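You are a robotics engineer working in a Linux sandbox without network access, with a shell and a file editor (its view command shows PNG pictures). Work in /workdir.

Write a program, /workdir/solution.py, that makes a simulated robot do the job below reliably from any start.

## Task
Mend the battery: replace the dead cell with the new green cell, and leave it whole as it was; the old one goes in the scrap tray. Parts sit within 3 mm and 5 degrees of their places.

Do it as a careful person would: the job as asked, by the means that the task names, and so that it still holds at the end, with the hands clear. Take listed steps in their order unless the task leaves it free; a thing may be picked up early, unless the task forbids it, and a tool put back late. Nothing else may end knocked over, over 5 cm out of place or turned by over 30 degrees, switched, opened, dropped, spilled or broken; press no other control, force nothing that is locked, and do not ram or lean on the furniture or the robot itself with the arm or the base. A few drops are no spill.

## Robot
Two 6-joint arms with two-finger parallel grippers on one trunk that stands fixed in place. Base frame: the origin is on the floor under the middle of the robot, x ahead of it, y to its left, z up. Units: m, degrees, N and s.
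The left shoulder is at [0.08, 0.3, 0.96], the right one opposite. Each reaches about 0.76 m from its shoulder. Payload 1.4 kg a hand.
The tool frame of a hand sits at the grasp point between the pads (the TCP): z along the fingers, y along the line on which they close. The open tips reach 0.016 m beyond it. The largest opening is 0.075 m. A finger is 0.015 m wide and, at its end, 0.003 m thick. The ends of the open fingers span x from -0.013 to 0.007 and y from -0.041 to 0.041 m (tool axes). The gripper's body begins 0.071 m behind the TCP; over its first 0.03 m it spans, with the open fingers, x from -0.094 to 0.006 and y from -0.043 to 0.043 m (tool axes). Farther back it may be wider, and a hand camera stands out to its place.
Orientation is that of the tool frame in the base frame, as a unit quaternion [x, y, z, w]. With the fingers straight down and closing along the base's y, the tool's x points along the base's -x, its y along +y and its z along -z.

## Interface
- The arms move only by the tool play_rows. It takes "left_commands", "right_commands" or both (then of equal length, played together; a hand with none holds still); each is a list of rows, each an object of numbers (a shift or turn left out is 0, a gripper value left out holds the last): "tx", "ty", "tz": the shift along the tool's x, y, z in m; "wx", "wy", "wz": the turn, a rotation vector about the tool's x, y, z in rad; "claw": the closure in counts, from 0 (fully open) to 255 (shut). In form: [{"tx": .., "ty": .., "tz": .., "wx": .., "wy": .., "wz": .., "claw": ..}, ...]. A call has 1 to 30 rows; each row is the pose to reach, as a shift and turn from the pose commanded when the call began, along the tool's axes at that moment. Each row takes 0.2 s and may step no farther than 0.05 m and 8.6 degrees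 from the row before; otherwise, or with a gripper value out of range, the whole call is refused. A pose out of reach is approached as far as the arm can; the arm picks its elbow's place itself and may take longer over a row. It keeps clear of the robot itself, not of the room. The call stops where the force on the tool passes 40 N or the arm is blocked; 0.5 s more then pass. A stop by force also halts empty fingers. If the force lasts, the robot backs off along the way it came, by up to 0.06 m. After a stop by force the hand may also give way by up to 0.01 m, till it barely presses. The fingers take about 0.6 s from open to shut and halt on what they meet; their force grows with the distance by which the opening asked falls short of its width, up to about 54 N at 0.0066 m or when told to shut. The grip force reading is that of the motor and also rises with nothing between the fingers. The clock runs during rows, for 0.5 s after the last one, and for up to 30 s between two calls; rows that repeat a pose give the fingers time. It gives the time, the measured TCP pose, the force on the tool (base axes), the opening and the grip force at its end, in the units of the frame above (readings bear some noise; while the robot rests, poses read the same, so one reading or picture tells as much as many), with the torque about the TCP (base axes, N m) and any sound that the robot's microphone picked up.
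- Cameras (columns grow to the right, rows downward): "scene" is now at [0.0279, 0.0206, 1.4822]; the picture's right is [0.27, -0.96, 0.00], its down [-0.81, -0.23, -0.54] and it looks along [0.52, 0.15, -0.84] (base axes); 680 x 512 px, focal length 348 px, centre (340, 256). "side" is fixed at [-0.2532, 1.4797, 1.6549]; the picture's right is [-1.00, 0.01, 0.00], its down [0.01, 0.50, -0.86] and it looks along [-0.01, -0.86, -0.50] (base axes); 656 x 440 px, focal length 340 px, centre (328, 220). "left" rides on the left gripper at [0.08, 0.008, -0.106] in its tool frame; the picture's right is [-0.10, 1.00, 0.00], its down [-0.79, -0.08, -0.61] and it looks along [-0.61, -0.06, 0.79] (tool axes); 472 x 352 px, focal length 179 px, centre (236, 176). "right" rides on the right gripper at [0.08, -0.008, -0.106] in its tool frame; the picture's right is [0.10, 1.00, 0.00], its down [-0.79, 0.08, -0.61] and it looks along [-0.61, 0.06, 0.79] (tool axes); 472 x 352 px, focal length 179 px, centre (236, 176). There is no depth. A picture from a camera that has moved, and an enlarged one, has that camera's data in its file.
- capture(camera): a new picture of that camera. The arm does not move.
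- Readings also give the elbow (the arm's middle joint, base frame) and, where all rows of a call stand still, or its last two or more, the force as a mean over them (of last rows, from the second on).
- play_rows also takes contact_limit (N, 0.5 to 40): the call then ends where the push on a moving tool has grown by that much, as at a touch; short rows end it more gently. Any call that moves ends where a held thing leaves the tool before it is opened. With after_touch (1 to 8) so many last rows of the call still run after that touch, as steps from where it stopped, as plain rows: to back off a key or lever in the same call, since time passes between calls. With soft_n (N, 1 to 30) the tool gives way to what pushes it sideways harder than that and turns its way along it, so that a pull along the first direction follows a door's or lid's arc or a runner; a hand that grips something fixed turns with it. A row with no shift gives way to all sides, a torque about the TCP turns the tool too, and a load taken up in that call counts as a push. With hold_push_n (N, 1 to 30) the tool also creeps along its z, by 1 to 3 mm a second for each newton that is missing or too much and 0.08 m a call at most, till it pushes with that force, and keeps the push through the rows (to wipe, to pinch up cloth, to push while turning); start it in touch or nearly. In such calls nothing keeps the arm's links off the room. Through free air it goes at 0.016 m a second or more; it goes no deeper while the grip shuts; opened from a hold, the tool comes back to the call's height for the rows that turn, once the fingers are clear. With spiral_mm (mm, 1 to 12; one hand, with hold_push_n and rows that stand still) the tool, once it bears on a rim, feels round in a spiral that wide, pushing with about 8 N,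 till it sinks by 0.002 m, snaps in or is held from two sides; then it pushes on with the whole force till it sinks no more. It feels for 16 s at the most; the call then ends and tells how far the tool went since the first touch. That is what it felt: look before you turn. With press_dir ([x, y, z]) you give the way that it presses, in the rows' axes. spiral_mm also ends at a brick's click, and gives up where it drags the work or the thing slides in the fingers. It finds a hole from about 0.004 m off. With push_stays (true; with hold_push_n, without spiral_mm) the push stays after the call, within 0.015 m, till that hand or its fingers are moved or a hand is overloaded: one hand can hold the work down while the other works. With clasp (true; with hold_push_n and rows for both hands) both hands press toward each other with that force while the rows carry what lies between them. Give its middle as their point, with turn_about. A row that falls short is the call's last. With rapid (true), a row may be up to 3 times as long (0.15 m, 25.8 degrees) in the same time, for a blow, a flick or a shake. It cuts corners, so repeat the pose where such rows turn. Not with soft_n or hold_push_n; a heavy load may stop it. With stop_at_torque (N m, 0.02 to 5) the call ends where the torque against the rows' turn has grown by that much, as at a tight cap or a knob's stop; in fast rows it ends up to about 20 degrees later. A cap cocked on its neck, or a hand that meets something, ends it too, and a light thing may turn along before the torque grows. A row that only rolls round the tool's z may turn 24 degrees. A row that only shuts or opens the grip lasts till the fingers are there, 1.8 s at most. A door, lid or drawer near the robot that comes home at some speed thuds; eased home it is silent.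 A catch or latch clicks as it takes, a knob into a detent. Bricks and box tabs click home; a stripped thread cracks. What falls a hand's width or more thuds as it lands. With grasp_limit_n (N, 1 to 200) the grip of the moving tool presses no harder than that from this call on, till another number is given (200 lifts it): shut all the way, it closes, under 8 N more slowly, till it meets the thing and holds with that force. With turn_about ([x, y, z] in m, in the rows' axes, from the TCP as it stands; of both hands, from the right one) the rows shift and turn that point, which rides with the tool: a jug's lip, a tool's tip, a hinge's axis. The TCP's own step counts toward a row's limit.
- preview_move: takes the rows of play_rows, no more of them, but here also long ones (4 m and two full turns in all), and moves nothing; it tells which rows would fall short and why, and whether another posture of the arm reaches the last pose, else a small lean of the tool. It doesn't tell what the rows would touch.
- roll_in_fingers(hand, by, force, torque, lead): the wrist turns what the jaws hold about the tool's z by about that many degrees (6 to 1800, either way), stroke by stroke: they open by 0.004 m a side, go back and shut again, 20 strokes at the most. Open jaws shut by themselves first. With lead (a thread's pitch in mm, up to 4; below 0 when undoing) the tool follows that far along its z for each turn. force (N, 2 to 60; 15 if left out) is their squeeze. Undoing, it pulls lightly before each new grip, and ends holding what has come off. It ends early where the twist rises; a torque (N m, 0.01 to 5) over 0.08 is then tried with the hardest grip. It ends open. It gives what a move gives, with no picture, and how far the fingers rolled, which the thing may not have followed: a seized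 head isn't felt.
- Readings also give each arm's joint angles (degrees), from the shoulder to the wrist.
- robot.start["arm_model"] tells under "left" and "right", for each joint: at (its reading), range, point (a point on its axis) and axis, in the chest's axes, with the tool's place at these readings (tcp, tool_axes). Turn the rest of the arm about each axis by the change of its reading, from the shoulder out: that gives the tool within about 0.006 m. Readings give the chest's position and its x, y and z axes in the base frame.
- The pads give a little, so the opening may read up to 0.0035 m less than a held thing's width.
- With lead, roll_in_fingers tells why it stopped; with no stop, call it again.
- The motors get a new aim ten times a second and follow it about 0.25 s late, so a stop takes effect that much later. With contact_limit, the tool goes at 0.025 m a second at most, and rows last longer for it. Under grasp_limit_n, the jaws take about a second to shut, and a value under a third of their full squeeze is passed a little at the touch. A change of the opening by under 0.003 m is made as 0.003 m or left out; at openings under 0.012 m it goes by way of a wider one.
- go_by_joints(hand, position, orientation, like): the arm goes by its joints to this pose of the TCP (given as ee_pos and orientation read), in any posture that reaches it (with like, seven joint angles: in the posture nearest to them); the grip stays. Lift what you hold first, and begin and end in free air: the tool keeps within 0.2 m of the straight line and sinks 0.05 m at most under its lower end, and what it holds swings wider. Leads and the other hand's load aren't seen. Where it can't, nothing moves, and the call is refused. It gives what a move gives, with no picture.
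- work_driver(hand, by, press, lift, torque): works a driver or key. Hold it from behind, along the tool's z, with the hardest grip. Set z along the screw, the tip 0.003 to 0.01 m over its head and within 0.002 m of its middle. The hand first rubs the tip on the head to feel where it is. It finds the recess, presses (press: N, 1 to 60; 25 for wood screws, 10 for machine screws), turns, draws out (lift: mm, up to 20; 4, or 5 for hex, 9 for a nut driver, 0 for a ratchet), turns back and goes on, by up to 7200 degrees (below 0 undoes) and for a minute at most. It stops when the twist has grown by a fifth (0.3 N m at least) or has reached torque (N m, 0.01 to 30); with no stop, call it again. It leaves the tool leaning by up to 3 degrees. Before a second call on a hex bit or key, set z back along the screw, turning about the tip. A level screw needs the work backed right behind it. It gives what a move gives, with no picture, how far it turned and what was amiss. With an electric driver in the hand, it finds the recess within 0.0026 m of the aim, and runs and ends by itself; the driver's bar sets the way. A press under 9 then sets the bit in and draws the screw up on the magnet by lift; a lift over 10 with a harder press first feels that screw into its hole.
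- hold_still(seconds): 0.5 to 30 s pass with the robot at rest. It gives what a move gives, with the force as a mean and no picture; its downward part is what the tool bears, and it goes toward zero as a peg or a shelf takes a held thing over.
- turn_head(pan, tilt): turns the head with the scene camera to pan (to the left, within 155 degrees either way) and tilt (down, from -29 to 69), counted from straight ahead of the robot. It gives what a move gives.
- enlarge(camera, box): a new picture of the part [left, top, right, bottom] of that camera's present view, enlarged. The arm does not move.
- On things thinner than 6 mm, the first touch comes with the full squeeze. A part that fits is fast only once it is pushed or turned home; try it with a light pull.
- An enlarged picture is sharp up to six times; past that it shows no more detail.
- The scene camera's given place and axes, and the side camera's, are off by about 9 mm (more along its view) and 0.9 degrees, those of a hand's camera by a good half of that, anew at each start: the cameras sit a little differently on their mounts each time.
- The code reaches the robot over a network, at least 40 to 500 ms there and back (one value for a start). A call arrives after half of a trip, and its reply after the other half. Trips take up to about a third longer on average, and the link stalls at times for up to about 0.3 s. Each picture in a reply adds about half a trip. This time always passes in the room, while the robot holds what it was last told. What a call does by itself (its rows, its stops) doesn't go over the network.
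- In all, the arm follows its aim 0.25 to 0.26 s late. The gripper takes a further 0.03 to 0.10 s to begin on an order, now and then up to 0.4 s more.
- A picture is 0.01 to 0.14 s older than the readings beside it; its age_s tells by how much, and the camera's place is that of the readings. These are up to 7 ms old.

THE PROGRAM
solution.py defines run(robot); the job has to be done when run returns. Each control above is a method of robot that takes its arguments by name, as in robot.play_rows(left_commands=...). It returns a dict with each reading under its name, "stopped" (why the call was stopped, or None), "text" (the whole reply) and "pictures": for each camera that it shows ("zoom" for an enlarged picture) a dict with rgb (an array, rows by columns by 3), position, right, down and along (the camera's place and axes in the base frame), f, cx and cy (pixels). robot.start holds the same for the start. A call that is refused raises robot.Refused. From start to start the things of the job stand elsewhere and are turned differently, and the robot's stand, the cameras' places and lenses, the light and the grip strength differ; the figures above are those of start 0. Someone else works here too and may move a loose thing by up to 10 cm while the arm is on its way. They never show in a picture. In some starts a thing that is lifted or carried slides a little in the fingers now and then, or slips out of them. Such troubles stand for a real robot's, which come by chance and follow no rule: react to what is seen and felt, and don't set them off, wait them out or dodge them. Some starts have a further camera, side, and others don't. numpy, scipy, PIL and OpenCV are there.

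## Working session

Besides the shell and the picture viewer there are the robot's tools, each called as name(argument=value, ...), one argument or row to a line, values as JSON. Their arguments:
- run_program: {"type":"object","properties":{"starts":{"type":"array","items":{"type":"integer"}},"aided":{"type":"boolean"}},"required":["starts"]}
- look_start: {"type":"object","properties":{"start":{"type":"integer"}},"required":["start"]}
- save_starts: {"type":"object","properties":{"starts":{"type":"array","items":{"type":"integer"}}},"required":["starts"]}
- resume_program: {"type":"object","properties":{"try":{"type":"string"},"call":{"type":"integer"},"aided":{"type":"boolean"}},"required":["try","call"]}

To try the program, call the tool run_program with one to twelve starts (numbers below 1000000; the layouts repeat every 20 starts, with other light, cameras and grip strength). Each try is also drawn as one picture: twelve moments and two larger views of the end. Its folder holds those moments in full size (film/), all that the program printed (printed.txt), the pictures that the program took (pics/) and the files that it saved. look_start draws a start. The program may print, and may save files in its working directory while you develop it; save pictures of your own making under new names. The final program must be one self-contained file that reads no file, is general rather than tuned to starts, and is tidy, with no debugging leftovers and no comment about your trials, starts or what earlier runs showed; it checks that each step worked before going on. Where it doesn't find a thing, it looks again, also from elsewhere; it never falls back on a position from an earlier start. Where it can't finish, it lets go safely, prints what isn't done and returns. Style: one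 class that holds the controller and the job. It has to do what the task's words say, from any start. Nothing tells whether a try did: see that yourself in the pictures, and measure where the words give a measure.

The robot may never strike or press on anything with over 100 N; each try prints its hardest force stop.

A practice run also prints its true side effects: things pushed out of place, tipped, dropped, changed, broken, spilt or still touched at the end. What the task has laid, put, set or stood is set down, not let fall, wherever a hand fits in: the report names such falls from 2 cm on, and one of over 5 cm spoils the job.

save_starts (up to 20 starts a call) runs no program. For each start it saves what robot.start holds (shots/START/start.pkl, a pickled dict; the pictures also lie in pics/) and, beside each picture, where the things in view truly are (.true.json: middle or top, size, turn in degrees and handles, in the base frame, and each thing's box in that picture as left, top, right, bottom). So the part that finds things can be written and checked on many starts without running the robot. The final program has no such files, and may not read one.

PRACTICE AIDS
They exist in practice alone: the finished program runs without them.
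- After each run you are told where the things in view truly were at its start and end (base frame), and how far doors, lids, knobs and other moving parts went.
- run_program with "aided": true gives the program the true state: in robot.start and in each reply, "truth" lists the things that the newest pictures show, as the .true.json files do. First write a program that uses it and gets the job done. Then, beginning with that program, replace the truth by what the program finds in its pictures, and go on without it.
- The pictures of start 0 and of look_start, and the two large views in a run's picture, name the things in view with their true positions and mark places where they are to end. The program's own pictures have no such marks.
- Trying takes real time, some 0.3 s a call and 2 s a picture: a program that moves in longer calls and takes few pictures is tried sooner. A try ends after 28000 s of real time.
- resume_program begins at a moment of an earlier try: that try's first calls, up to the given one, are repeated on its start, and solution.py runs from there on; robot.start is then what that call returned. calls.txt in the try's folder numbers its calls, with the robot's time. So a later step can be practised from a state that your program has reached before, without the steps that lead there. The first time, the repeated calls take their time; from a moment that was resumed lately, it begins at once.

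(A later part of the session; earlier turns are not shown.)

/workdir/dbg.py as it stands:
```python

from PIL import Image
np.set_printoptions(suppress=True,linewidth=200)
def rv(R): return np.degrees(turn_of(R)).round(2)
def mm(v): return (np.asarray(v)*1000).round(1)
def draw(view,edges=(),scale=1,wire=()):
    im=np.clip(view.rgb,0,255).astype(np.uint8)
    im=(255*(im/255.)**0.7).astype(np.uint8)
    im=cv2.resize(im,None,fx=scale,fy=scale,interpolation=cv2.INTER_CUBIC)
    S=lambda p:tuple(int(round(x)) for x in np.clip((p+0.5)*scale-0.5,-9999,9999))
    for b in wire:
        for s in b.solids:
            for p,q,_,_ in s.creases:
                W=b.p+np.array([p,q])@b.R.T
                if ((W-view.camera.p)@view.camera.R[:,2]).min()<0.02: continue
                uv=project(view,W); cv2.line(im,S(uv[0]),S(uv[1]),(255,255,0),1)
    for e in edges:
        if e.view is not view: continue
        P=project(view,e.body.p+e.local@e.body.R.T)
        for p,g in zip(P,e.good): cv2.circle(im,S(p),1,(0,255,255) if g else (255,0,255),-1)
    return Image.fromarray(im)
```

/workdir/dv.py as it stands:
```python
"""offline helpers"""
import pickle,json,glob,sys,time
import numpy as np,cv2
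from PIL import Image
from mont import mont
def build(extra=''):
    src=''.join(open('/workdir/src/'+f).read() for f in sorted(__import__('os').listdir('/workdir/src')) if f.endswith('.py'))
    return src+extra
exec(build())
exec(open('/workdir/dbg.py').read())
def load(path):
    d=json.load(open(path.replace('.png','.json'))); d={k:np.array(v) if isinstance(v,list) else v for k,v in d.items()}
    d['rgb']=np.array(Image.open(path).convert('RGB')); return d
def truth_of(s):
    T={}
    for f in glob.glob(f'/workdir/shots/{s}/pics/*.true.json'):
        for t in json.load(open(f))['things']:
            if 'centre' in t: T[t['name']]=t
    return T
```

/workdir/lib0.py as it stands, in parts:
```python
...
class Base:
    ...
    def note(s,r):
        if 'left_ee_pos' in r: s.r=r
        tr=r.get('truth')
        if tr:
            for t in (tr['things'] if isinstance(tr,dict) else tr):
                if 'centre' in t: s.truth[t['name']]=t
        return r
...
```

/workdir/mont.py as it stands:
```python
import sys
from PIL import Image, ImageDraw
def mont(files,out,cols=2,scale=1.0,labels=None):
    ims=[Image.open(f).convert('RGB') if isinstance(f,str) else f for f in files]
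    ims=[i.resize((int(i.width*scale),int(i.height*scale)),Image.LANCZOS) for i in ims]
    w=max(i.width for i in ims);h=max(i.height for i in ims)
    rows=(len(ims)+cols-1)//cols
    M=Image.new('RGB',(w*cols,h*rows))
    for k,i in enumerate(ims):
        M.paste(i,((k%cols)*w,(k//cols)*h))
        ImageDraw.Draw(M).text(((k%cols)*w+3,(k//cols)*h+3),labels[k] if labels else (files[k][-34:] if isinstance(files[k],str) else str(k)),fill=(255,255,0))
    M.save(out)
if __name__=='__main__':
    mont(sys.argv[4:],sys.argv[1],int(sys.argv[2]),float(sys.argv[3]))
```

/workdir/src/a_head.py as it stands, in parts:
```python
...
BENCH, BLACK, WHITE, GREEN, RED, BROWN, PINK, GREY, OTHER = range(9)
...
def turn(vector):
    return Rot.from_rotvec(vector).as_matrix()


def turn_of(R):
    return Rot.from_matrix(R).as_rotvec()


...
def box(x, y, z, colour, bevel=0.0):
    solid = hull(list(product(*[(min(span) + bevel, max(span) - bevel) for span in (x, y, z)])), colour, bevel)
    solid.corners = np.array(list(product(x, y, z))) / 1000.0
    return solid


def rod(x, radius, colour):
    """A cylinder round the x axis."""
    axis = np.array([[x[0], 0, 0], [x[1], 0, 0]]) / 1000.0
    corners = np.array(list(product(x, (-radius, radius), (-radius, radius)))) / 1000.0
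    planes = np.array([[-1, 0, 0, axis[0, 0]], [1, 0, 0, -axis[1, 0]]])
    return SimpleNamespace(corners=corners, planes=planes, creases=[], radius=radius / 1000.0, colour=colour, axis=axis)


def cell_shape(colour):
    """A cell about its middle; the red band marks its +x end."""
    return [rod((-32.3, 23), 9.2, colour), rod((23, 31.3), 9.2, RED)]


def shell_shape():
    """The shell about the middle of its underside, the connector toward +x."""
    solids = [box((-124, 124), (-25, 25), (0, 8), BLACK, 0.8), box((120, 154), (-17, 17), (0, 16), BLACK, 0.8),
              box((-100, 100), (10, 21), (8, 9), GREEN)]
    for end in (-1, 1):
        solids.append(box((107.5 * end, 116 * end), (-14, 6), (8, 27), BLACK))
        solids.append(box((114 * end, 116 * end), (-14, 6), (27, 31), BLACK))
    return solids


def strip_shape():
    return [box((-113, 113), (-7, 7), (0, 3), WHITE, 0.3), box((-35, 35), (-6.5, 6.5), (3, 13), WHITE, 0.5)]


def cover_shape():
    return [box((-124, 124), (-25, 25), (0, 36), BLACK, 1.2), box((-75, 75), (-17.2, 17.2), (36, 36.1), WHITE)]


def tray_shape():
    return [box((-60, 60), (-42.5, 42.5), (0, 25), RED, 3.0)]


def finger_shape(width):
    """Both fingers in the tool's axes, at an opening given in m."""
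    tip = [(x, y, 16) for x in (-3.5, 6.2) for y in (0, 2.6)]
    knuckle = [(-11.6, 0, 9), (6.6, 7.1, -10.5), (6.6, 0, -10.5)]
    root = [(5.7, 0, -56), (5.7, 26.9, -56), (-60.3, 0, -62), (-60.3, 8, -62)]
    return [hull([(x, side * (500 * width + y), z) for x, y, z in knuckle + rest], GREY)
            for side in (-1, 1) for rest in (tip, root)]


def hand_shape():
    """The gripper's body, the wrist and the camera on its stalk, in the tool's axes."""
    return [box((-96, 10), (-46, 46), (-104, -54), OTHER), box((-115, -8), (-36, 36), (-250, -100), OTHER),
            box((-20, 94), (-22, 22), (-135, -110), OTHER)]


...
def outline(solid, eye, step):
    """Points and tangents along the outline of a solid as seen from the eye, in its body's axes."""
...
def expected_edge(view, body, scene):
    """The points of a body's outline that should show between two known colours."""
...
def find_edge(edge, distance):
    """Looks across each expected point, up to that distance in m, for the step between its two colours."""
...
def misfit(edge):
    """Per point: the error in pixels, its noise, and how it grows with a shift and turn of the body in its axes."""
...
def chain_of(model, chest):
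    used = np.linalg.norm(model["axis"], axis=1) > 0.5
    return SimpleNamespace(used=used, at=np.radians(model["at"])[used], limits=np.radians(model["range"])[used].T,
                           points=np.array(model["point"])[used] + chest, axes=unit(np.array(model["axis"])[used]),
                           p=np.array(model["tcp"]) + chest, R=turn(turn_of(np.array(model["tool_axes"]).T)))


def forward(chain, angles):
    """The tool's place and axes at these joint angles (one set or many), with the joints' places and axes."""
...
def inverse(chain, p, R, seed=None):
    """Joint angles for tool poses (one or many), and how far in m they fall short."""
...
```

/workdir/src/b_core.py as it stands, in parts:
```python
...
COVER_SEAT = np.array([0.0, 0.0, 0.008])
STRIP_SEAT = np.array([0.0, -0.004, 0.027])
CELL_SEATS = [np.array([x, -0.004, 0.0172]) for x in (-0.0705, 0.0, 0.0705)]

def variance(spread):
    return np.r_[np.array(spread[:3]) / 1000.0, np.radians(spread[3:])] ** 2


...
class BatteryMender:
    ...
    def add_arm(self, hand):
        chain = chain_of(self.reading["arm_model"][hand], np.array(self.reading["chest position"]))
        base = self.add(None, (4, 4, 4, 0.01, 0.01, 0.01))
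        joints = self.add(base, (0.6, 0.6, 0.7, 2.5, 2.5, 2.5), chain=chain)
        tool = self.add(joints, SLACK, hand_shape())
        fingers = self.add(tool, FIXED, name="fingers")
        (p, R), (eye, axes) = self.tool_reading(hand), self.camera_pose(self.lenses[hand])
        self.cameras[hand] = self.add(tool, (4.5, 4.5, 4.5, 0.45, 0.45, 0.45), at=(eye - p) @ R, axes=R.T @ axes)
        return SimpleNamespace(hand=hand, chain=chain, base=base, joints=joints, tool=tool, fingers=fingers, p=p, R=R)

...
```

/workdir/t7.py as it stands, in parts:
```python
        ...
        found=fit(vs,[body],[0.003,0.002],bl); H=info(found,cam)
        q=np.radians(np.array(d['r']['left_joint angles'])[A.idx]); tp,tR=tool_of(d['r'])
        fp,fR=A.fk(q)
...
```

```bash
cd /workdir && for s in 3 16; do grep -v "^  fit" runs/017_start$s/printed.txt | grep -v "^left_\|^right_" | cut -c1-260 | sed -n '1,200p' | awk '/laid/{c++} c>=2' | grep -v predicted; done
```

```text
 laid [ 1.9 -0.   0.2] 0.30157715376400773
{'green cell': ([0.065, 0.018, 0.018], [0.463, 0.006, 0.757], [0.747, 0.767]), 'white clamp strip': ([0.226, 0.014, 0.013], [0.51, 0.257, 0.746], [0.74, 0.753]), 'dead cell': ([0.065, 0.018, 0.018], [0.426, 0.066, 0.757], [0.747, 0.767])}
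{'green cell': ([0.065, 0.018, 0.018], [0.463, 0.006, 0.757], [0.747, 0.767]), 'white clamp strip': ([0.226, 0.014, 0.013], [0.51, 0.257, 0.746], [0.74, 0.753]), 'dead cell': ([0.065, 0.018, 0.018], [0.426, 0.066, 0.757], [0.747, 0.767])}
{'green cell': ([0.065, 0.018, 0.018], [0.527, 0.114, 0.749], [0.74, 0.758]), 'white clamp strip': ([0.226, 0.014, 0.013], [0.51, 0.257, 0.746], [0.74, 0.753]), 'dead cell': ([0.065, 0.018, 0.018], [0.426, 0.066, 0.757], [0.747, 0.767])}
{'green cell': ([0.065, 0.018, 0.018], [0.527, 0.114, 0.749], [0.74, 0.758]), 'white clamp strip': ([0.226, 0.014, 0.013], [0.51, 0.257, 0.746], [0.74, 0.753]), 'dead cell': ([0.065, 0.018, 0.018], [0.426, 0.066, 0.757], [0.747, 0.767])}
at grasp [-0.9 -0.2 -0.3] [-0.06  0.33 -0.03]
gripped t 186.4 p [416.   67.3 767.9] F [-0.6, -0.1, 0.5] M [0.04, 0.02, 0.01] w 0.0169
cell up t 188.3 p [416.6  67.4 779.9] F [0.5, -1.0, -1.5] M [0.0, 0.01, 0.01] w 0.0169
cell in hand [-3.2 -0.3 14. ] [-0.05  1.43 -0.13]
 seen [-0.7 -1.5  0.3] [-0.06  0.5   0.14]
 seen [-1.   0.2 -0. ] [ 0.02 -0.1  -0.13]
 seen [0.4 0.6 1. ] [ 0.14 -0.31 -0.11]
 seen [0.5 0.7 0.9] [ 0.15 -0.31 -0.11]
down t 195.9 p [415.6  69.5 783. ] F [0.9, 1.0, 0.6] M [0.02, 0.06, 0.03] w 0.0169
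down t 197.4 p [416.1  69.2 777.8] F [0.7, -0.3, 1.9] M [-0.03, 0.0, -0.04] w 0.0169
down t 198.6 p [416.4  69.  773.9] F [0.4, 0.0, 0.3] M [-0.03, 0.03, -0.04] w 0.0169
down t 199.9 p [415.3  69.8 768.6] F [0.9, -0.8, 3.2] M [0.06, 0.09, 0.0] w 0.0169
down t 200.9 p [415.   70.1 767.3] F [-1.6, -0.3, 9.3] M [0.22, 0.19, 0.05] w 0.0169
 seen [ 1.2 -0.7 -1. ] [-0.22 -0.13  0.22]
pushed t 203.8 p [415.2  69.9 766.3] F [-2.9, 1.5, 14.5] M [0.1, 0.13, 0.01] w 0.0169
t: 203.8
 final [-0.2 -1.   0.2] [ 0.   -0.87 -0.53]
at grasp [-0.2  0.7  0.2] [0.25 0.34 0.03]
gripped t 214.4 p [503.8 258.5 758.1] F [0.7, -0.6, -0.1] M [0.0, 0.02, 0.01] w 0.0127
in hand [ 2.6  0.  18.5] [-0.04 -0.33  0.14]
 seen [-1.1 -0.6  0. ] [ 0.03  0.23 -0.11]
 seen [ 0.4 -0.1  0.9] [ 0.28  0.05 -0.08]
 seen [-1.   0.4 -0.4] [0.07 0.24 0.17]
 seen [-1.1 -0.2 -1.1] [-0.24  0.06  0.03]
down t 226.9 p [422.   66.8 790.8] F [-1.5, 1.2, 0.0] M [0.01, -0.01, 0.0] w 0.0127
down t 228.2 p [421.7  66.1 788.1] F [-1.9, 1.2, 5.4] M [-0.24, -0.18, 0.08] w 0.0127
down t 229.7 p [420.8  66.6 784.2] F [0.0, 0.5, 15.3] M [0.18, 0.28, -0.02] w 0.0127
 seen [-1.1 -0.9 -0.4] [0.02 0.2  0.  ]
   !! 232.6 None snap
pushed t 232.6 p [421.6  67.2 782.9] F [0.0, 0.2, 21.2] M [0.01, 0.17, 0.04] w 0.0127
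 final [ 0.  -0.9  0.7] [-0.6   0.15  0.17]
at grasp [ 0.6  0.7 -0.2] [0.19 0.01 0.06]
gripped t 245.0 p [423.2 233.8 764.1] F [0.2, -0.2, 0.2] M [0.01, 0.04, -0.02] w 0.0491
in hand [ 4.4 -0.1 24.4] [-0.05  0.04 -0.12]
 seen [-1.7 -0.7  1.3] [0.09 0.32 0.2 ]
 seen [-0.1  1.4 -0.1] [0.03 0.04 0.31]
 seen [ 0.5  0.4 -0.1] [0.15 0.06 0.16]
 seen [-1.8  0.  -2.2] [0.03 0.28 0.25]
down t 256.8 p [427.6  67.6 779.2] F [-1.7, 1.4, 0.0] M [-0.02, -0.02, 0.03] w 0.0491
down t 258.3 p [426.9  67.6 773.4] F [-0.5, -0.2, 0.9] M [-0.06, -0.01, 0.02] w 0.0491
   !! 259.5 None snap
down t 259.5 p [426.4  68.3 771.4] F [1.9, -1.5, 5.7] M [0.38, 0.53, 0.03] w 0.0491
 seen [-0.   0.1 -1. ] [ 0.03 -0.32 -0.19]
pushed t 262.5 p [426.1  68.6 769.9] F [0.8, 0.1, 20.3] M [0.07, 0.7, 0.03] w 0.0491
 final [-0.1 -0.4  0.1] [-0.26 -0.09 -0.15]
 laid [ 2.7 -4.4  0.9] 0.1994893434517877
{'green cell': ([0.065, 0.018, 0.018], [0.483, 0.127, 0.757], [0.747, 0.767]), 'white clamp strip': ([0.226, 0.014, 0.013], [0.556, 0.369, 0.746], [0.74, 0.753]), 'dead cell': ([0.065, 0.018, 0.018], [0.451, 0.189, 0.757], [0.747, 0.767])}
{'green cell': ([0.065, 0.018, 0.018], [0.369, -0.021, 0.749], [0.74, 0.758]), 'white clamp strip': ([0.226, 0.014, 0.013], [0.556, 0.369, 0.746], [0.74, 0.753]), 'dead cell': ([0.065, 0.018, 0.018], [0.451, 0.189, 0.757], [0.747, 0.767])}
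{'green cell': ([0.065, 0.018, 0.018], [0.369, -0.021, 0.749], [0.74, 0.758]), 'white clamp strip': ([0.226, 0.014, 0.013], [0.556, 0.369, 0.746], [0.74, 0.753]), 'dead cell': ([0.065, 0.018, 0.018], [0.451, 0.189, 0.757], [0.747, 0.767])}
{'green cell': ([0.065, 0.018, 0.018], [0.483, 0.127, 0.757], [0.747, 0.767]), 'white clamp strip': ([0.226, 0.014, 0.013], [0.556, 0.369, 0.746], [0.74, 0.753]), 'dead cell': ([0.065, 0.018, 0.018], [0.451, 0.189, 0.757], [0.747, 0.767])}
at grasp [0.  0.3 0.5] [-0.07 -0.07  0.19]
gripped t 232.5 p [441.2 187.3 768.5] F [0.4, -0.4, 0.9] M [0.0, 0.03, 0.01] w 0.0168
cell up t 234.6 p [440.9 187.7 782. ] F [-0.2, -0.3, -1.4] M [0.03, -0.05, 0.04] w 0.0168
cell in hand [ 0.6 -0.3 12.6] [-0.01  0.19 -0.01]
 seen [-0.2  0.  -0.5] [-0.21  0.05  0.15]
 seen [-0.5 -0.6  0.8] [ 0.17  0.07 -0.22]
 seen [0.3 0.6 1.3] [ 0.22  0.09 -0.12]
 seen [0.1 0.4 0.8] [ 0.1  -0.22 -0.  ]
down t 247.8 p [442.1 187.1 781.6] F [-0.1, -0.2, 0.4] M [-0.02, 0.0, 0.02] w 0.0168
down t 249.4 p [442.4 187.4 776.6] F [0.9, -0.1, 0.2] M [0.0, -0.01, 0.03] w 0.0168
down t 250.7 p [441.4 188.1 772.6] F [-0.8, 0.8, 0.9] M [0.01, 0.0, 0.01] w 0.0168
down t 252.0 p [441.5 188.1 769.4] F [-1.6, -0.3, -0.2] M [0.01, 0.0, 0.02] w 0.0168
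down t 253.5 p [441.  187.8 767.3] F [0.5, 0.0, 11.4] M [0.23, 0.21, -0.04] w 0.0168
 seen [-0.2 -0.7 -0.6] [-0.18  0.2   0.15]
pushed t 257.5 p [441.8 187.4 767.7] F [-3.7, 0.7, 14.7] M [0.13, 0.12, -0.06] w 0.0168
t: 257.5
 final [-0.2 -0.7  0.2] [ 0.01  0.06 -0.08]
at grasp [-0.3  0.1 -0.2] [ 0.02 -0.14 -0.03]
gripped t 275.1 p [548.2 365.8 758.7] F [0.4, 0.2, 0.2] M [-0.04, -0.02, -0.01] w 0.0129
in hand [ 1.1 -0.2 18.4] [-1.29  0.26  0.28]
 seen [0.1 1.2 3. ] [ 0.47 -0.03  0.12]
 seen [ 0.5  0.4 -0.1] [ 0.18 -0.13  0.17]
 seen [ 0.3  0.3 -0.1] [ 0.27 -0.14  0.14]
 seen [-0.3 -0.2 -0.5] [-0.03  0.04 -0.15]
down t 293.2 p [445.5 187.9 790.2] F [0.6, -0.1, 0.2] M [-0.01, -0.04, 0.01] w 0.0129
down t 294.7 p [445.2 187.7 787.3] F [-1.0, 0.6, 4.7] M [0.08, -0.07, -0.04] w 0.0129
down t 296.5 p [444.8 188.3 784.6] F [-1.5, 0.6, 14.2] M [0.02, -0.13, -0.1] w 0.0129
 seen [-0.3 -0.8  0.5] [-0.08  0.09  0.27]
   !! 300.4 None snap
pushed t 300.4 p [444.9 188.4 783.7] F [-2.5, 0.6, 20.5] M [0.02, 0.03, -0.05] w 0.0129
 final [-0.1 -1.5  0.9] [-0.41 -0.11  0.01]
at grasp [-0.1 -0.5 -0.2] [ 0.2   0.15 -0.03]
gripped t 314.9 p [464.8 351.9 764.2] F [0.4, -1.2, 2.2] M [0.0, 0.07, -0.01] w 0.0493
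in hand [ 4.3  0.1 24.4] [-0.38 -0.34 -0.32]
 seen [-1.1  1.   0. ] [-0.14 -0.08  0.18]
 seen [ 0.2 -0.5 -1.9] [-0.09 -0.21 -0.09]
 seen [0.3 0.9 0.7] [ 0.05 -0.   -0.13]
 seen [-0.4 -0.1 -0.2] [-0.08 -0.01  0.25]
down t 332.4 p [451.1 187.  778.7] F [0.5, 1.2, 3.2] M [-0.35, -0.08, 0.02] w 0.0493
down t 333.9 p [450.5 186.9 775.3] F [-1.5, 3.1, 7.1] M [-0.52, -0.07, 0.04] w 0.0493
   !! 335.6 None snap
down t 335.6 p [449.9 187.2 771.1] F [0.5, -0.4, 10.6] M [0.27, 0.52, 0.12] w 0.0493
 seen [-0.5 -0.2 -1.2] [ 0.31  0.4  -0.03]
pushed t 339.4 p [450.4 187.6 770.6] F [-1.3, 0.4, 20.2] M [-0.2, 0.41, 0.01] w 0.0493
 final [-0.1 -0.3  0. ] [ 0.19 -0.24 -0.12]
```

```bash
cd /workdir && cat > t10.py <<'E'
from dv import *
from scipy.spatial import cKDTree
G=dict(bx=124,by=25,bz=8,bev=0.8,cx=154,cy=17,cz=16,cbev=0.8,px=100,py0=10,py1=21,pz=9,r=9.2,row=-4,pitch=70.5,z=17.2,l0=-32.3,b0=23,b1=31.3,sx=113,sw=7,st=3,hx=35,hw=6.5,hz=13,sz=27,
  vx=124,vy=25,vz=36,vbev=1.2,lx=75,ly=17.2)
def shapes(g,name,colour):
    if name=='battery':
        s=[box((-g['bx'],g['bx']),(-g['by'],g['by']),(0,g['bz']),BLACK,g['bev']),box((120,g['cx']),(-g['cy'],g['cy']),(0,g['cz']),BLACK,g['cbev']),box((-g['px'],g['px']),(g['py0'],g['py1']),(8,g['pz']),GREEN)]
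        return s+shell_shape()[3:]
    if 'cell' in name: return [rod((g['l0'],g['b0']),g['r'],colour),rod((g['b0'],g['b1']),g['r'],RED)]
    if 'strip' in name: return [box((-g['sx'],g['sx']),(-g['sw'],g['sw']),(0,g['st']),WHITE,0.3),box((-g['hx'],g['hx']),(-g['hw'],g['hw']),(3,g['hz']),WHITE,0.5)]
    if name=='cover': return [box((-g['vx'],g['vx']),(-g['vy'],g['vy']),(0,g['vz']),BLACK,g['vbev']),box((-g['lx'],g['lx']),(-g['ly'],g['ly']),(g['vz'],g['vz']+0.1),WHITE)]
    return tray_shape()
cache={}
def make(rec,g):
    F=rec['frames']; out={}; key=tuple(g.values())
    for i,(p,R,name,par,vis,used,col) in enumerate(F):
        if not vis: continue
        if name=='fingers': sol=finger_shape(rec['w']['left' if i<7 else 'right'])
        elif name=='': sol=hand_shape()
        else:
            if (key,name,col) not in cache: cache[key,name,col]=shapes(g,name,col)
            sol=cache[key,name,col]
        if par is not None and F[par][2]=='battery':
            a=((p-F[par][0])@F[par][1])[0]
            seat={'cell':[round(a/0.07)*g['pitch'],g['row'],g['z']],'clamp strip':[0,g['row'],g['sz']],'cover':[0,0,8]}[name]
            p,R=F[par][0]+F[par][1]@np.array(seat)/1000,F[par][1]
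        out[i]=SimpleNamespace(id=i,p=p,R=R,solids=sol,name=name,used=used and name!='fingers' and (par is None or F[par][2]=='battery'))
    return out
sets=[]
for run,last in (('017_start3',78),('017_start16',72)):
    recs=pickle.load(open(f'runs/{run}/fits.pkl','rb'))
    for k,rec in enumerate(recs):
        F=rec['frames']; U=[f for f in F if f[5] and f[2]!='fingers']
        if k<1 or any(f[3] is not None and F[f[3]][2]!='battery' for f in U) or sum(f[3] is None for f in U)!=1: continue
        for v in rec['views']:
            if v['f']<200 and k%2: continue
            cam=SimpleNamespace(p=F[v['cam']][0].copy(),R=F[v['cam']][1].copy()); cam.home=(cam.p.copy(),cam.R.copy())
            sets.append((rec,SimpleNamespace(png=v['rgb'],f=v['f'],centre=v['centre'],size=v['size'],camera=cam)))
print(len(sets))
names=list(G); G0=dict(G); sig=dict(bx=0.3,by=0.3,bz=0.5,vx=0.2,vy=0.2,vz=0.3,sx=0.3,hz=0.4,r=0.3,cx=0.5,st=0.4,z=0.3,pz=0.7,sz=0.7,bev=1,cbev=1)
st=variance((2,2,2,0.7,0.7,0.7))**-1
for it in range(4):
    H=np.diag([1/sig.get(n,2)**2 for n in names]); r=H@np.array([G[n]-G0[n] for n in names]); tot=sq=allp=0; cache.clear()
    for rec,v in sets:
        v.rgb=cv2.imdecode(v.png,1).astype(np.float32); B=make(rec,G); cam=v.camera; P=[make(rec,{**G,n:G[n]+0.02}) for n in names]
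        Js=[];Cs=[];Es=[];Ws=[]
        for b in B.values():
            if not b.used: continue
            e=expected_edge(v,b,list(B.values()))
            if not len(e.pixel): continue
            find_edge(e,0.002); er,noise,rows=misfit(e); sl=rows[:,:3]@b.R.T; W=b.p+e.local@b.R.T
            eye=(cam.p-b.p)@b.R; base=[outline(s,eye,7/e.scale)[0] for s in b.solids]; own=np.concatenate([[i]*len(x) for i,x in enumerate(base)])[cKDTree(np.vstack(base)).query(e.local)[1]]
            J=np.zeros((len(er),len(names)))
            for j,PB in enumerate(P):
                c=PB[b.id]; J[:,j]=sl@(c.p-b.p)/0.02
                for i,(s0,s1) in enumerate(zip(b.solids,c.solids)):
                    m=own==i
                    if not m.any() or (np.array_equal(s0.corners,s1.corners) and s0.radius==s1.radius): continue
                    Q=outline(s1,eye,7/e.scale)[0]; dd,ii=cKDTree(Q).query(e.local[m]); J[m,j]+=((Q[ii]-e.local[m])*(dd<1e-4)[:,None]*rows[m,:3]).sum(1)/0.02
            Js.append(J);Cs.append(-np.c_[sl,np.cross(W-cam.p,sl)]);Es.append(er);Ws.append(e.good/noise**2/(1+(er/noise)**2)**2)
            ok=e.good&(np.abs(er)<noise); tot+=ok.sum(); allp+=len(ok); sq+=((er/noise)[ok]**2).sum()
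        del v.rgb
        if not Js: continue
        J=np.vstack(Js);C=np.vstack(Cs);er=np.concatenate(Es);w=np.concatenate(Ws)
        away=np.r_[cam.p-cam.home[0],turn_of(cam.R@cam.home[1].T)]
        CC=np.linalg.inv(C.T@(C*w[:,None])+np.diag(st)); JC=J.T@(C*w[:,None]); gc=C.T@(w*er)+st*away
        H+=J.T@(J*w[:,None])-JC@CC@JC.T; r+=J.T@(w*er)-JC@CC@gc; v.back=(CC,JC,gc)
    d=-np.linalg.solve(H,r); sd=np.sqrt(np.diag(np.linalg.inv(H)))
    for rec,v in sets:
        if hasattr(v,'back'):
            CC,JC,gc=v.back; c=-CC@(gc+JC.T@d); v.camera.p=v.camera.p+c[:3]; v.camera.R=turn(c[3:])@v.camera.R
    for n,x in zip(names,d): G[n]=float(G[n]+x)
    print(it,tot,round(tot/allp,3),round(np.sqrt(sq/tot),3),flush=True)
print(', '.join(f'{n}={G[n]:.2f}(±{s:.2f})' for n,s in zip(names,sd)))
E
time python t10.py
```

```text
147
0 23244 0.811 0.387
1 24757 0.86 0.263
2 25050 0.868 0.244
3 25152 0.871 0.235
bx=124.08(±0.06), by=24.99(±0.04), bz=8.15(±0.17), bev=1.15(±0.16), cx=154.45(±0.11), cy=17.11(±0.10), cz=15.77(±0.19), cbev=1.40(±0.29), px=100.02(±0.07), py0=10.20(±0.04), py1=20.94(±0.05), pz=9.51(±0.14), r=9.28(±0.01), row=-4.56(±0.03), pitch=70.10(±0.03), z=17.13(±0.10), l0=-31.88(±0.06), b0=22.76(±0.05), b1=31.40(±0.05), sx=113.36(±0.08), sw=6.99(±0.04), st=1.55(±0.14), hx=35.21(±0.17), hw=6.16(±0.08), hz=10.41(±0.17), sz=28.02(±0.14), vx=124.05(±0.07), vy=24.95(±0.06), vz=36.01(±0.09), vbev=1.16(±0.17), lx=75.20(±0.06), ly=17.19(±0.02)
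real	1m37.477s
user	1m33.238s
sys	0m0.544s
```

```bash
cd /workdir && python - <<'E'
p='src/a_head.py'; s=open(p).read()
a=s.index('def cell_shape'); b=s.index('def finger_shape')
s=s[:a]+'''def cell_shape(colour):
    """A cell about its middle; the red band marks its +x end."""
    return [rod((-32, 22.8), 9.25, colour), rod((22.8, 31.4), 9.25, RED)]


def shell_shape():
    """The shell about the middle of its underside, the connector toward +x: base, connector, board and end posts."""
    solids = [box((-124, 124), (-25, 25), (0, 8), BLACK, 1.2), box((120, 154.4), (-17, 17), (0, 16), BLACK, 1.4),
              box((-100, 100), (10.2, 21), (8, 9.5), GREEN)]
    for end in (-1, 1):
        solids.append(box((107.5 * end, 116 * end), (-14.5, 5.5), (8, 26.5), BLACK))
        solids.append(box((114 * end, 116 * end), (-14.5, 5.5), (26.5, 31), BLACK))
    return solids


def strip_shape():
    """The clamp strip about the middle of its underside: the part of the blade that shows white, and the handle."""
    return [box((-113.3, 113.3), (-7, 7), (1.5, 3.1), WHITE, 0.3), box((-35.2, 35.2), (-6.2, 6.2), (3, 12.2), WHITE, 0.7)]


def cover_shape():
    """The cover about the middle of its rim, and its label."""
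    return [box((-124, 124), (-25, 25), (0, 36), BLACK, 1.2), box((-75.2, 75.2), (-17.2, 17.2), (36, 36.1), WHITE)]


def tray_shape():
    solids = [box((-57, 57), (-39.5, 39.5), (0, 4), RED)]
    for side in (-1, 1):
        solids.append(box((-58, 58), (37.5 * side, 42.5 * side), (0, 25), RED, 1.5))
        solids.append(box((55 * side, 60 * side), (-40.5, 40.5), (0, 25), RED, 1.5))
    return solids


'''+s[b:]
open(p,'w').write(s)
p='src/b_core.py'; s=open(p).read()
s=s.replace("STRIP_SEAT = np.array([0.0, -0.004, 0.027])","STRIP_SEAT = np.array([0.0, -0.0045, 0.0265])").replace("np.array([x, -0.004, 0.0172]) for x in (-0.0705, 0.0, 0.0705)","np.array([x, -0.0045, 0.0172]) for x in (-0.07, 0.0, 0.07)")
open(p,'w').write(s)
E
cat > t11.py <<'E'
from dv import *
import matplotlib; matplotlib.use('Agg'); import matplotlib.pyplot as plt
st=pickle.load(open('shots/3/start.pkl','rb')); ch=chain_of(st['arm_model']['left'],np.array(st['chest position']))
fig,ax=plt.subplots(4,6,figsize=(18,11))
for row,run in enumerate(('017_start3','017_start16')):
    log=pickle.load(open(f'runs/{run}/log.pkl','rb')); D=[]
    def st_(r):
        p=np.array(r['left_ee_pos']);R=Rot.from_quat(r['left_orientation']).as_matrix(); q=inverse(ch,p,R,np.radians(r['left_joint angles'])[ch.used])[0]
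        _,_,P,A=forward(ch,q); tau=np.cross(A,p-P)@np.array(r.get('left_mean force',r['left_force']) if 0 else r['left_force'])+A@np.array(r['left_moment']); return p,R,q,tau
    for h,b,rows,o,a in log:
        if h!='left' or o or 'tx' not in rows[-1]: continue
        p,R,q,t0=st_(b); _,_,q1,t1=st_(a); r=rows[-1]
        qc=inverse(ch,p+R@[r['tx'],r['ty'],r['tz']],R@turn([r['wx'],r['wy'],r['wz']]),q1)[0]
        if np.linalg.norm([r['tx'],r['ty'],r['tz']])<0.03 and max(np.linalg.norm(a['left_force']),np.linalg.norm(b['left_force']))<3.5: D.append(np.r_[np.degrees(qc-q),np.degrees(q1-q),t0,t1])
    D=np.array(D)
    for j in range(6):
        A=ax[2*row,j]; A.plot(D[:,j],D[:,6+j],'.'); A.plot([-1,1],[-1,1],'k:'); A.set_xlim(-1.2,1.2); A.set_ylim(-1.2,1.2); A.set_title(f'J{j} cmd vs moved')
        A=ax[2*row+1,j]; A.plot(D[:,j]-D[:,6+j],D[:,18+j]-D[:,12+j],'.'); A.set_title('lag change vs torque change')
plt.tight_layout(); plt.savefig('v/a.png',dpi=80)
E
python t11.py
```

```text
Traceback (most recent call last):
  File "/workdir/t11.py", line 2, in <module>
    import matplotlib; matplotlib.use('Agg'); import matplotlib.pyplot as plt
    ^^^^^^^^^^^^^^^^^
ModuleNotFoundError: No module named 'matplotlib'
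```

View /workdir/v/a.png

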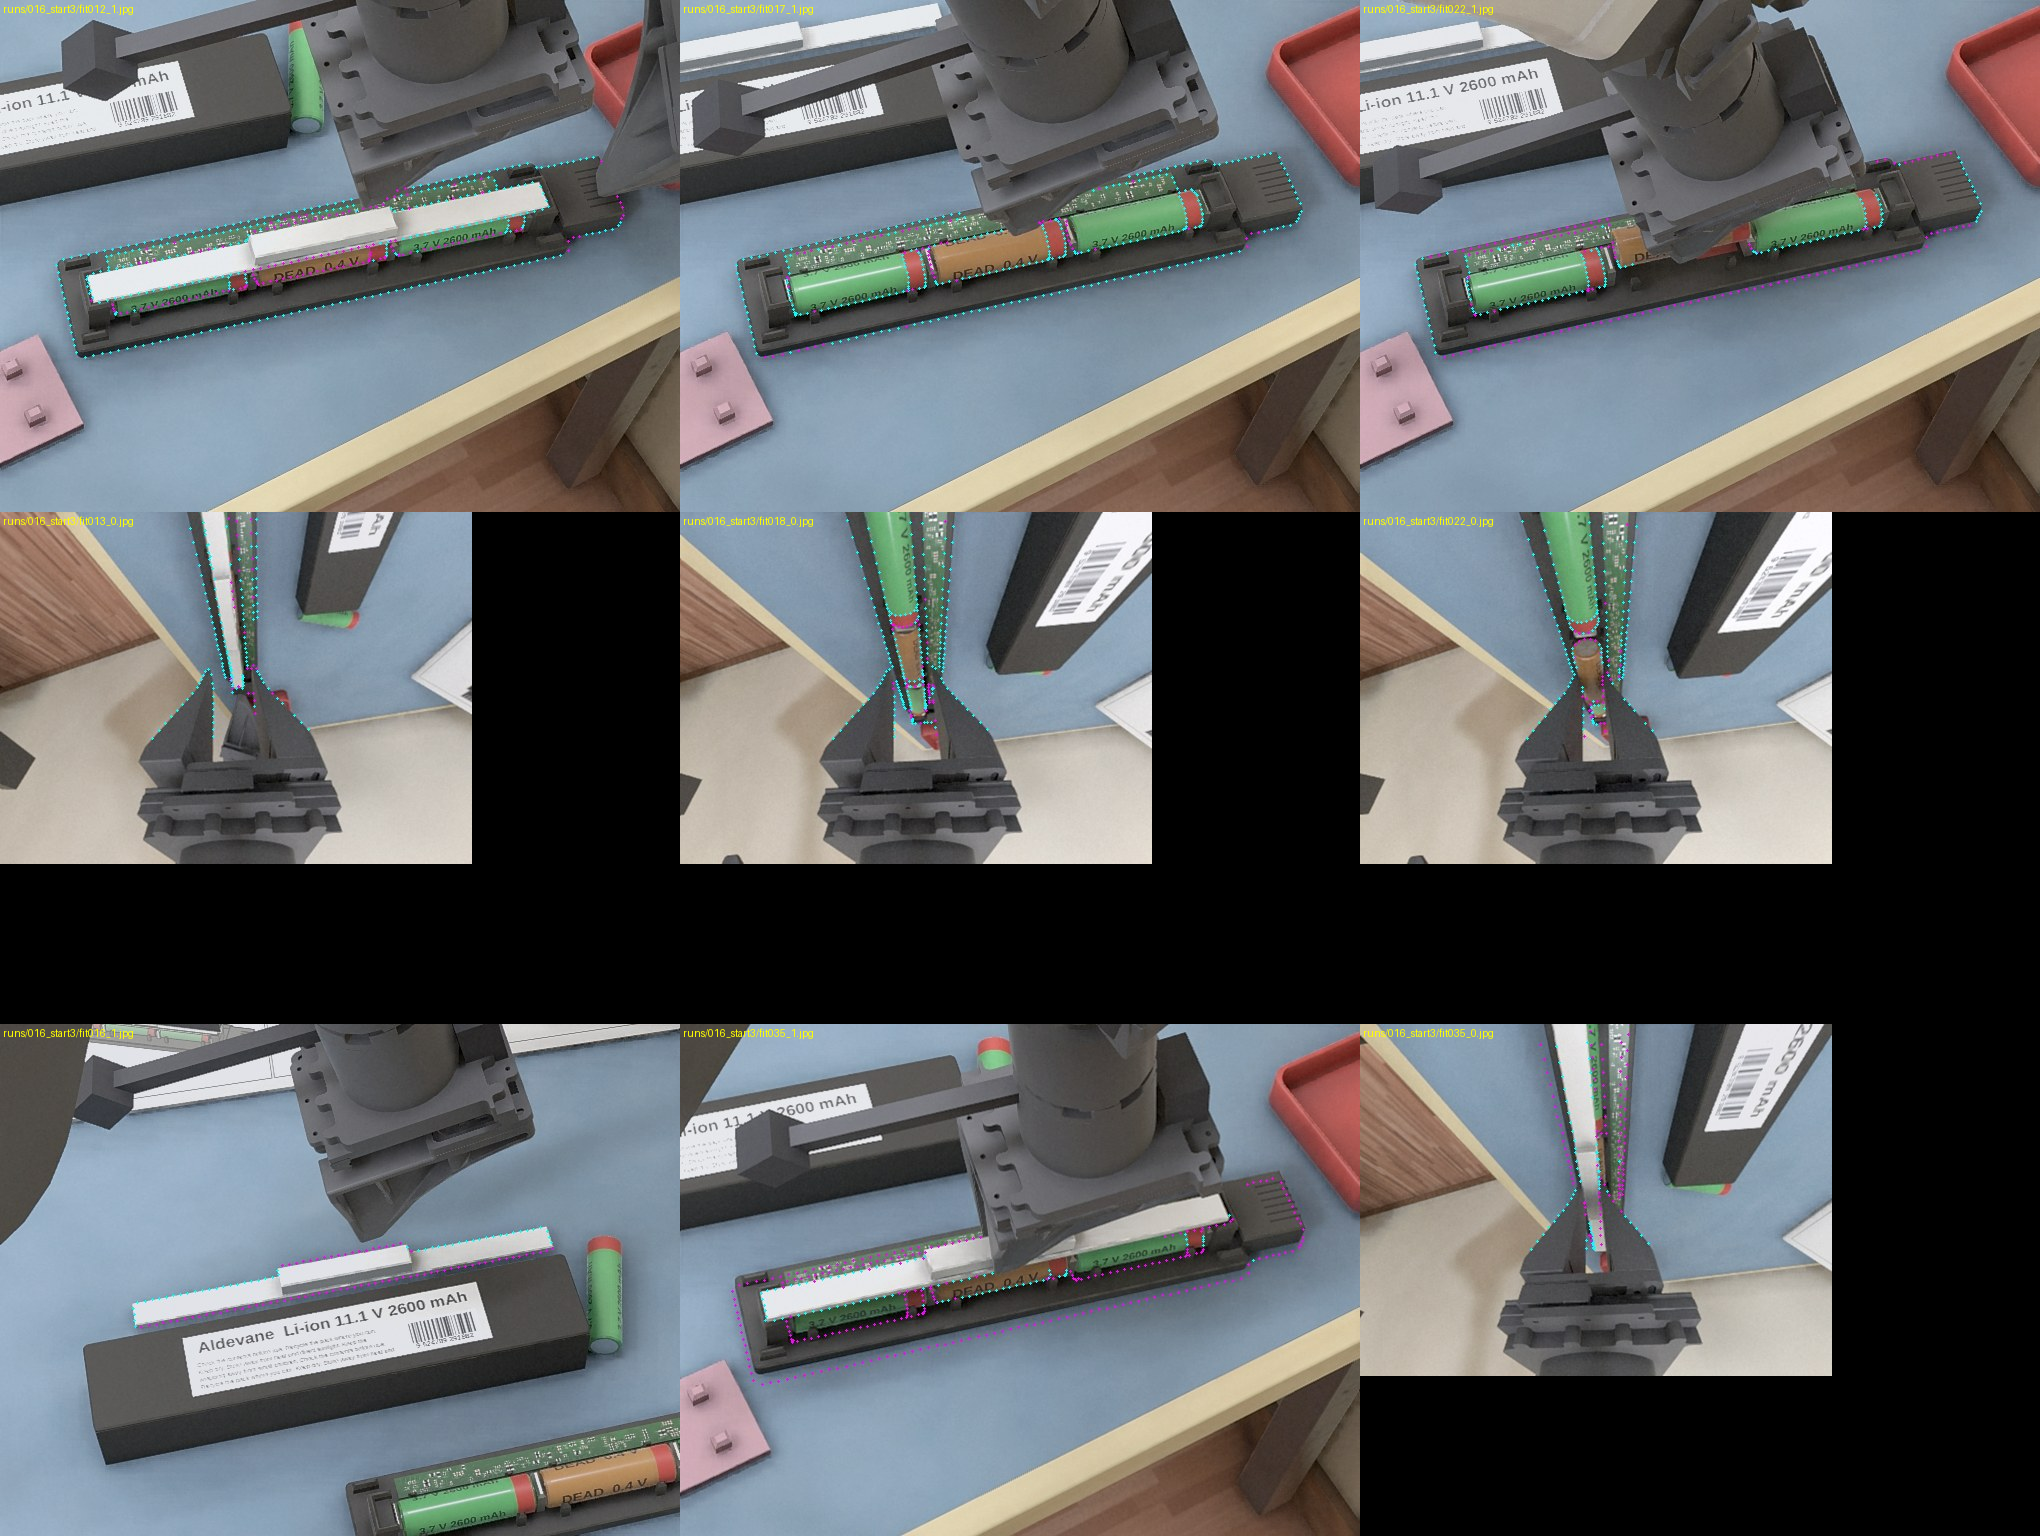

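```bash
cd /workdir && python - <<'E'
s=open('t11.py').read()
s=s.replace("import matplotlib; matplotlib.use('Agg'); import matplotlib.pyplot as plt\n","").replace("fig,ax=plt.subplots(4,6,figsize=(18,11))\n","")
s=s[:s.index("    for j in range(6):")]+"""    print(run,len(D))
    for j in range(6):
        c,m,t0,t1=D[:,j],D[:,6+j],D[:,12+j],D[:,18+j]; lag=c-m
        k=np.polyfit(lag,t1-t0,1)[0]; small=np.abs(c)<0.15
        X=np.c_[t0,np.sign(c),np.ones(len(c))]; co=np.linalg.lstsq(X,lag,rcond=None)[0]
        print(j,'lag sd %.3f'%lag.std(),'k %.2f corr %.2f'%(k,np.corrcoef(lag,t1-t0)[0,1]),'tau sd %.2f'%t1.std(),'small: gain %.2f stuck %.2f'%(np.polyfit(c[small],m[small],1)[0],np.mean(np.abs(m[small])<0.02)),'model',co.round(2),'resid %.3f'%(lag-X@co).std())
    if row==0:
        for d in D[40:56]: print(d[:4].round(2),d[6:10].round(2),d[18:22].round(2))
"""
open('t11.py','w').write(s)
E
python t11.py
```

```text
017_start3 32
0 lag sd 0.086 k -0.76 corr -0.18 tau sd 0.25 small: gain 0.70 stuck 0.20 model [-0.    0.02  0.01] resid 0.083
1 lag sd 0.335 k -0.77 corr -0.45 tau sd 0.51 small: gain 1.08 stuck 0.12 model [ 0.44  0.15 -0.05] resid 0.285
2 lag sd 0.433 k 0.32 corr 0.21 tau sd 0.51 small: gain -0.10 stuck 0.11 model [-0.2   0.12 -0.05] resid 0.408
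3 lag sd 0.406 k -0.15 corr -0.14 tau sd 0.31 small: gain -0.85 stuck 0.00 model [0.14 0.22 0.13] resid 0.357
4 lag sd 0.223 k -0.01 corr -0.01 tau sd 0.10 small: gain -0.21 stuck 0.12 model [-0.29  0.13 -0.  ] resid 0.184
5 lag sd 0.210 k 0.01 corr 0.04 tau sd 0.04 small: gain 0.30 stuck 0.06 model [ 0.8   0.09 -0.01] resid 0.183
017_start16 32
0 lag sd 1.260 k -0.01 corr -0.03 tau sd 0.26 small: gain 1.07 stuck 0.32 model [1.01 0.13 0.26] resid 1.209
1 lag sd 4.982 k 0.02 corr 0.16 tau sd 0.43 small: gain -0.02 stuck 0.60 model [-4.21  0.67  1.04] resid 4.771
2 lag sd 9.328 k -0.01 corr -0.13 tau sd 0.46 small: gain -0.10 stuck 0.14 model [ 4.2   1.85 -2.5 ] resid 8.947
3 lag sd 7.639 k 0.00 corr 0.07 tau sd 0.31 small: gain 3.60 stuck 0.00 model [-1.58  1.97  2.07] resid 7.354
4 lag sd 0.204 k -0.09 corr -0.14 tau sd 0.09 small: gain 0.30 stuck 0.38 model [-0.52  0.06 -0.03] resid 0.188
5 lag sd 8.329 k -0.00 corr -0.03 tau sd 0.06 small: gain 0.37 stuck 0.14 model [ 3.73  1.8  -1.79] resid 8.131
```

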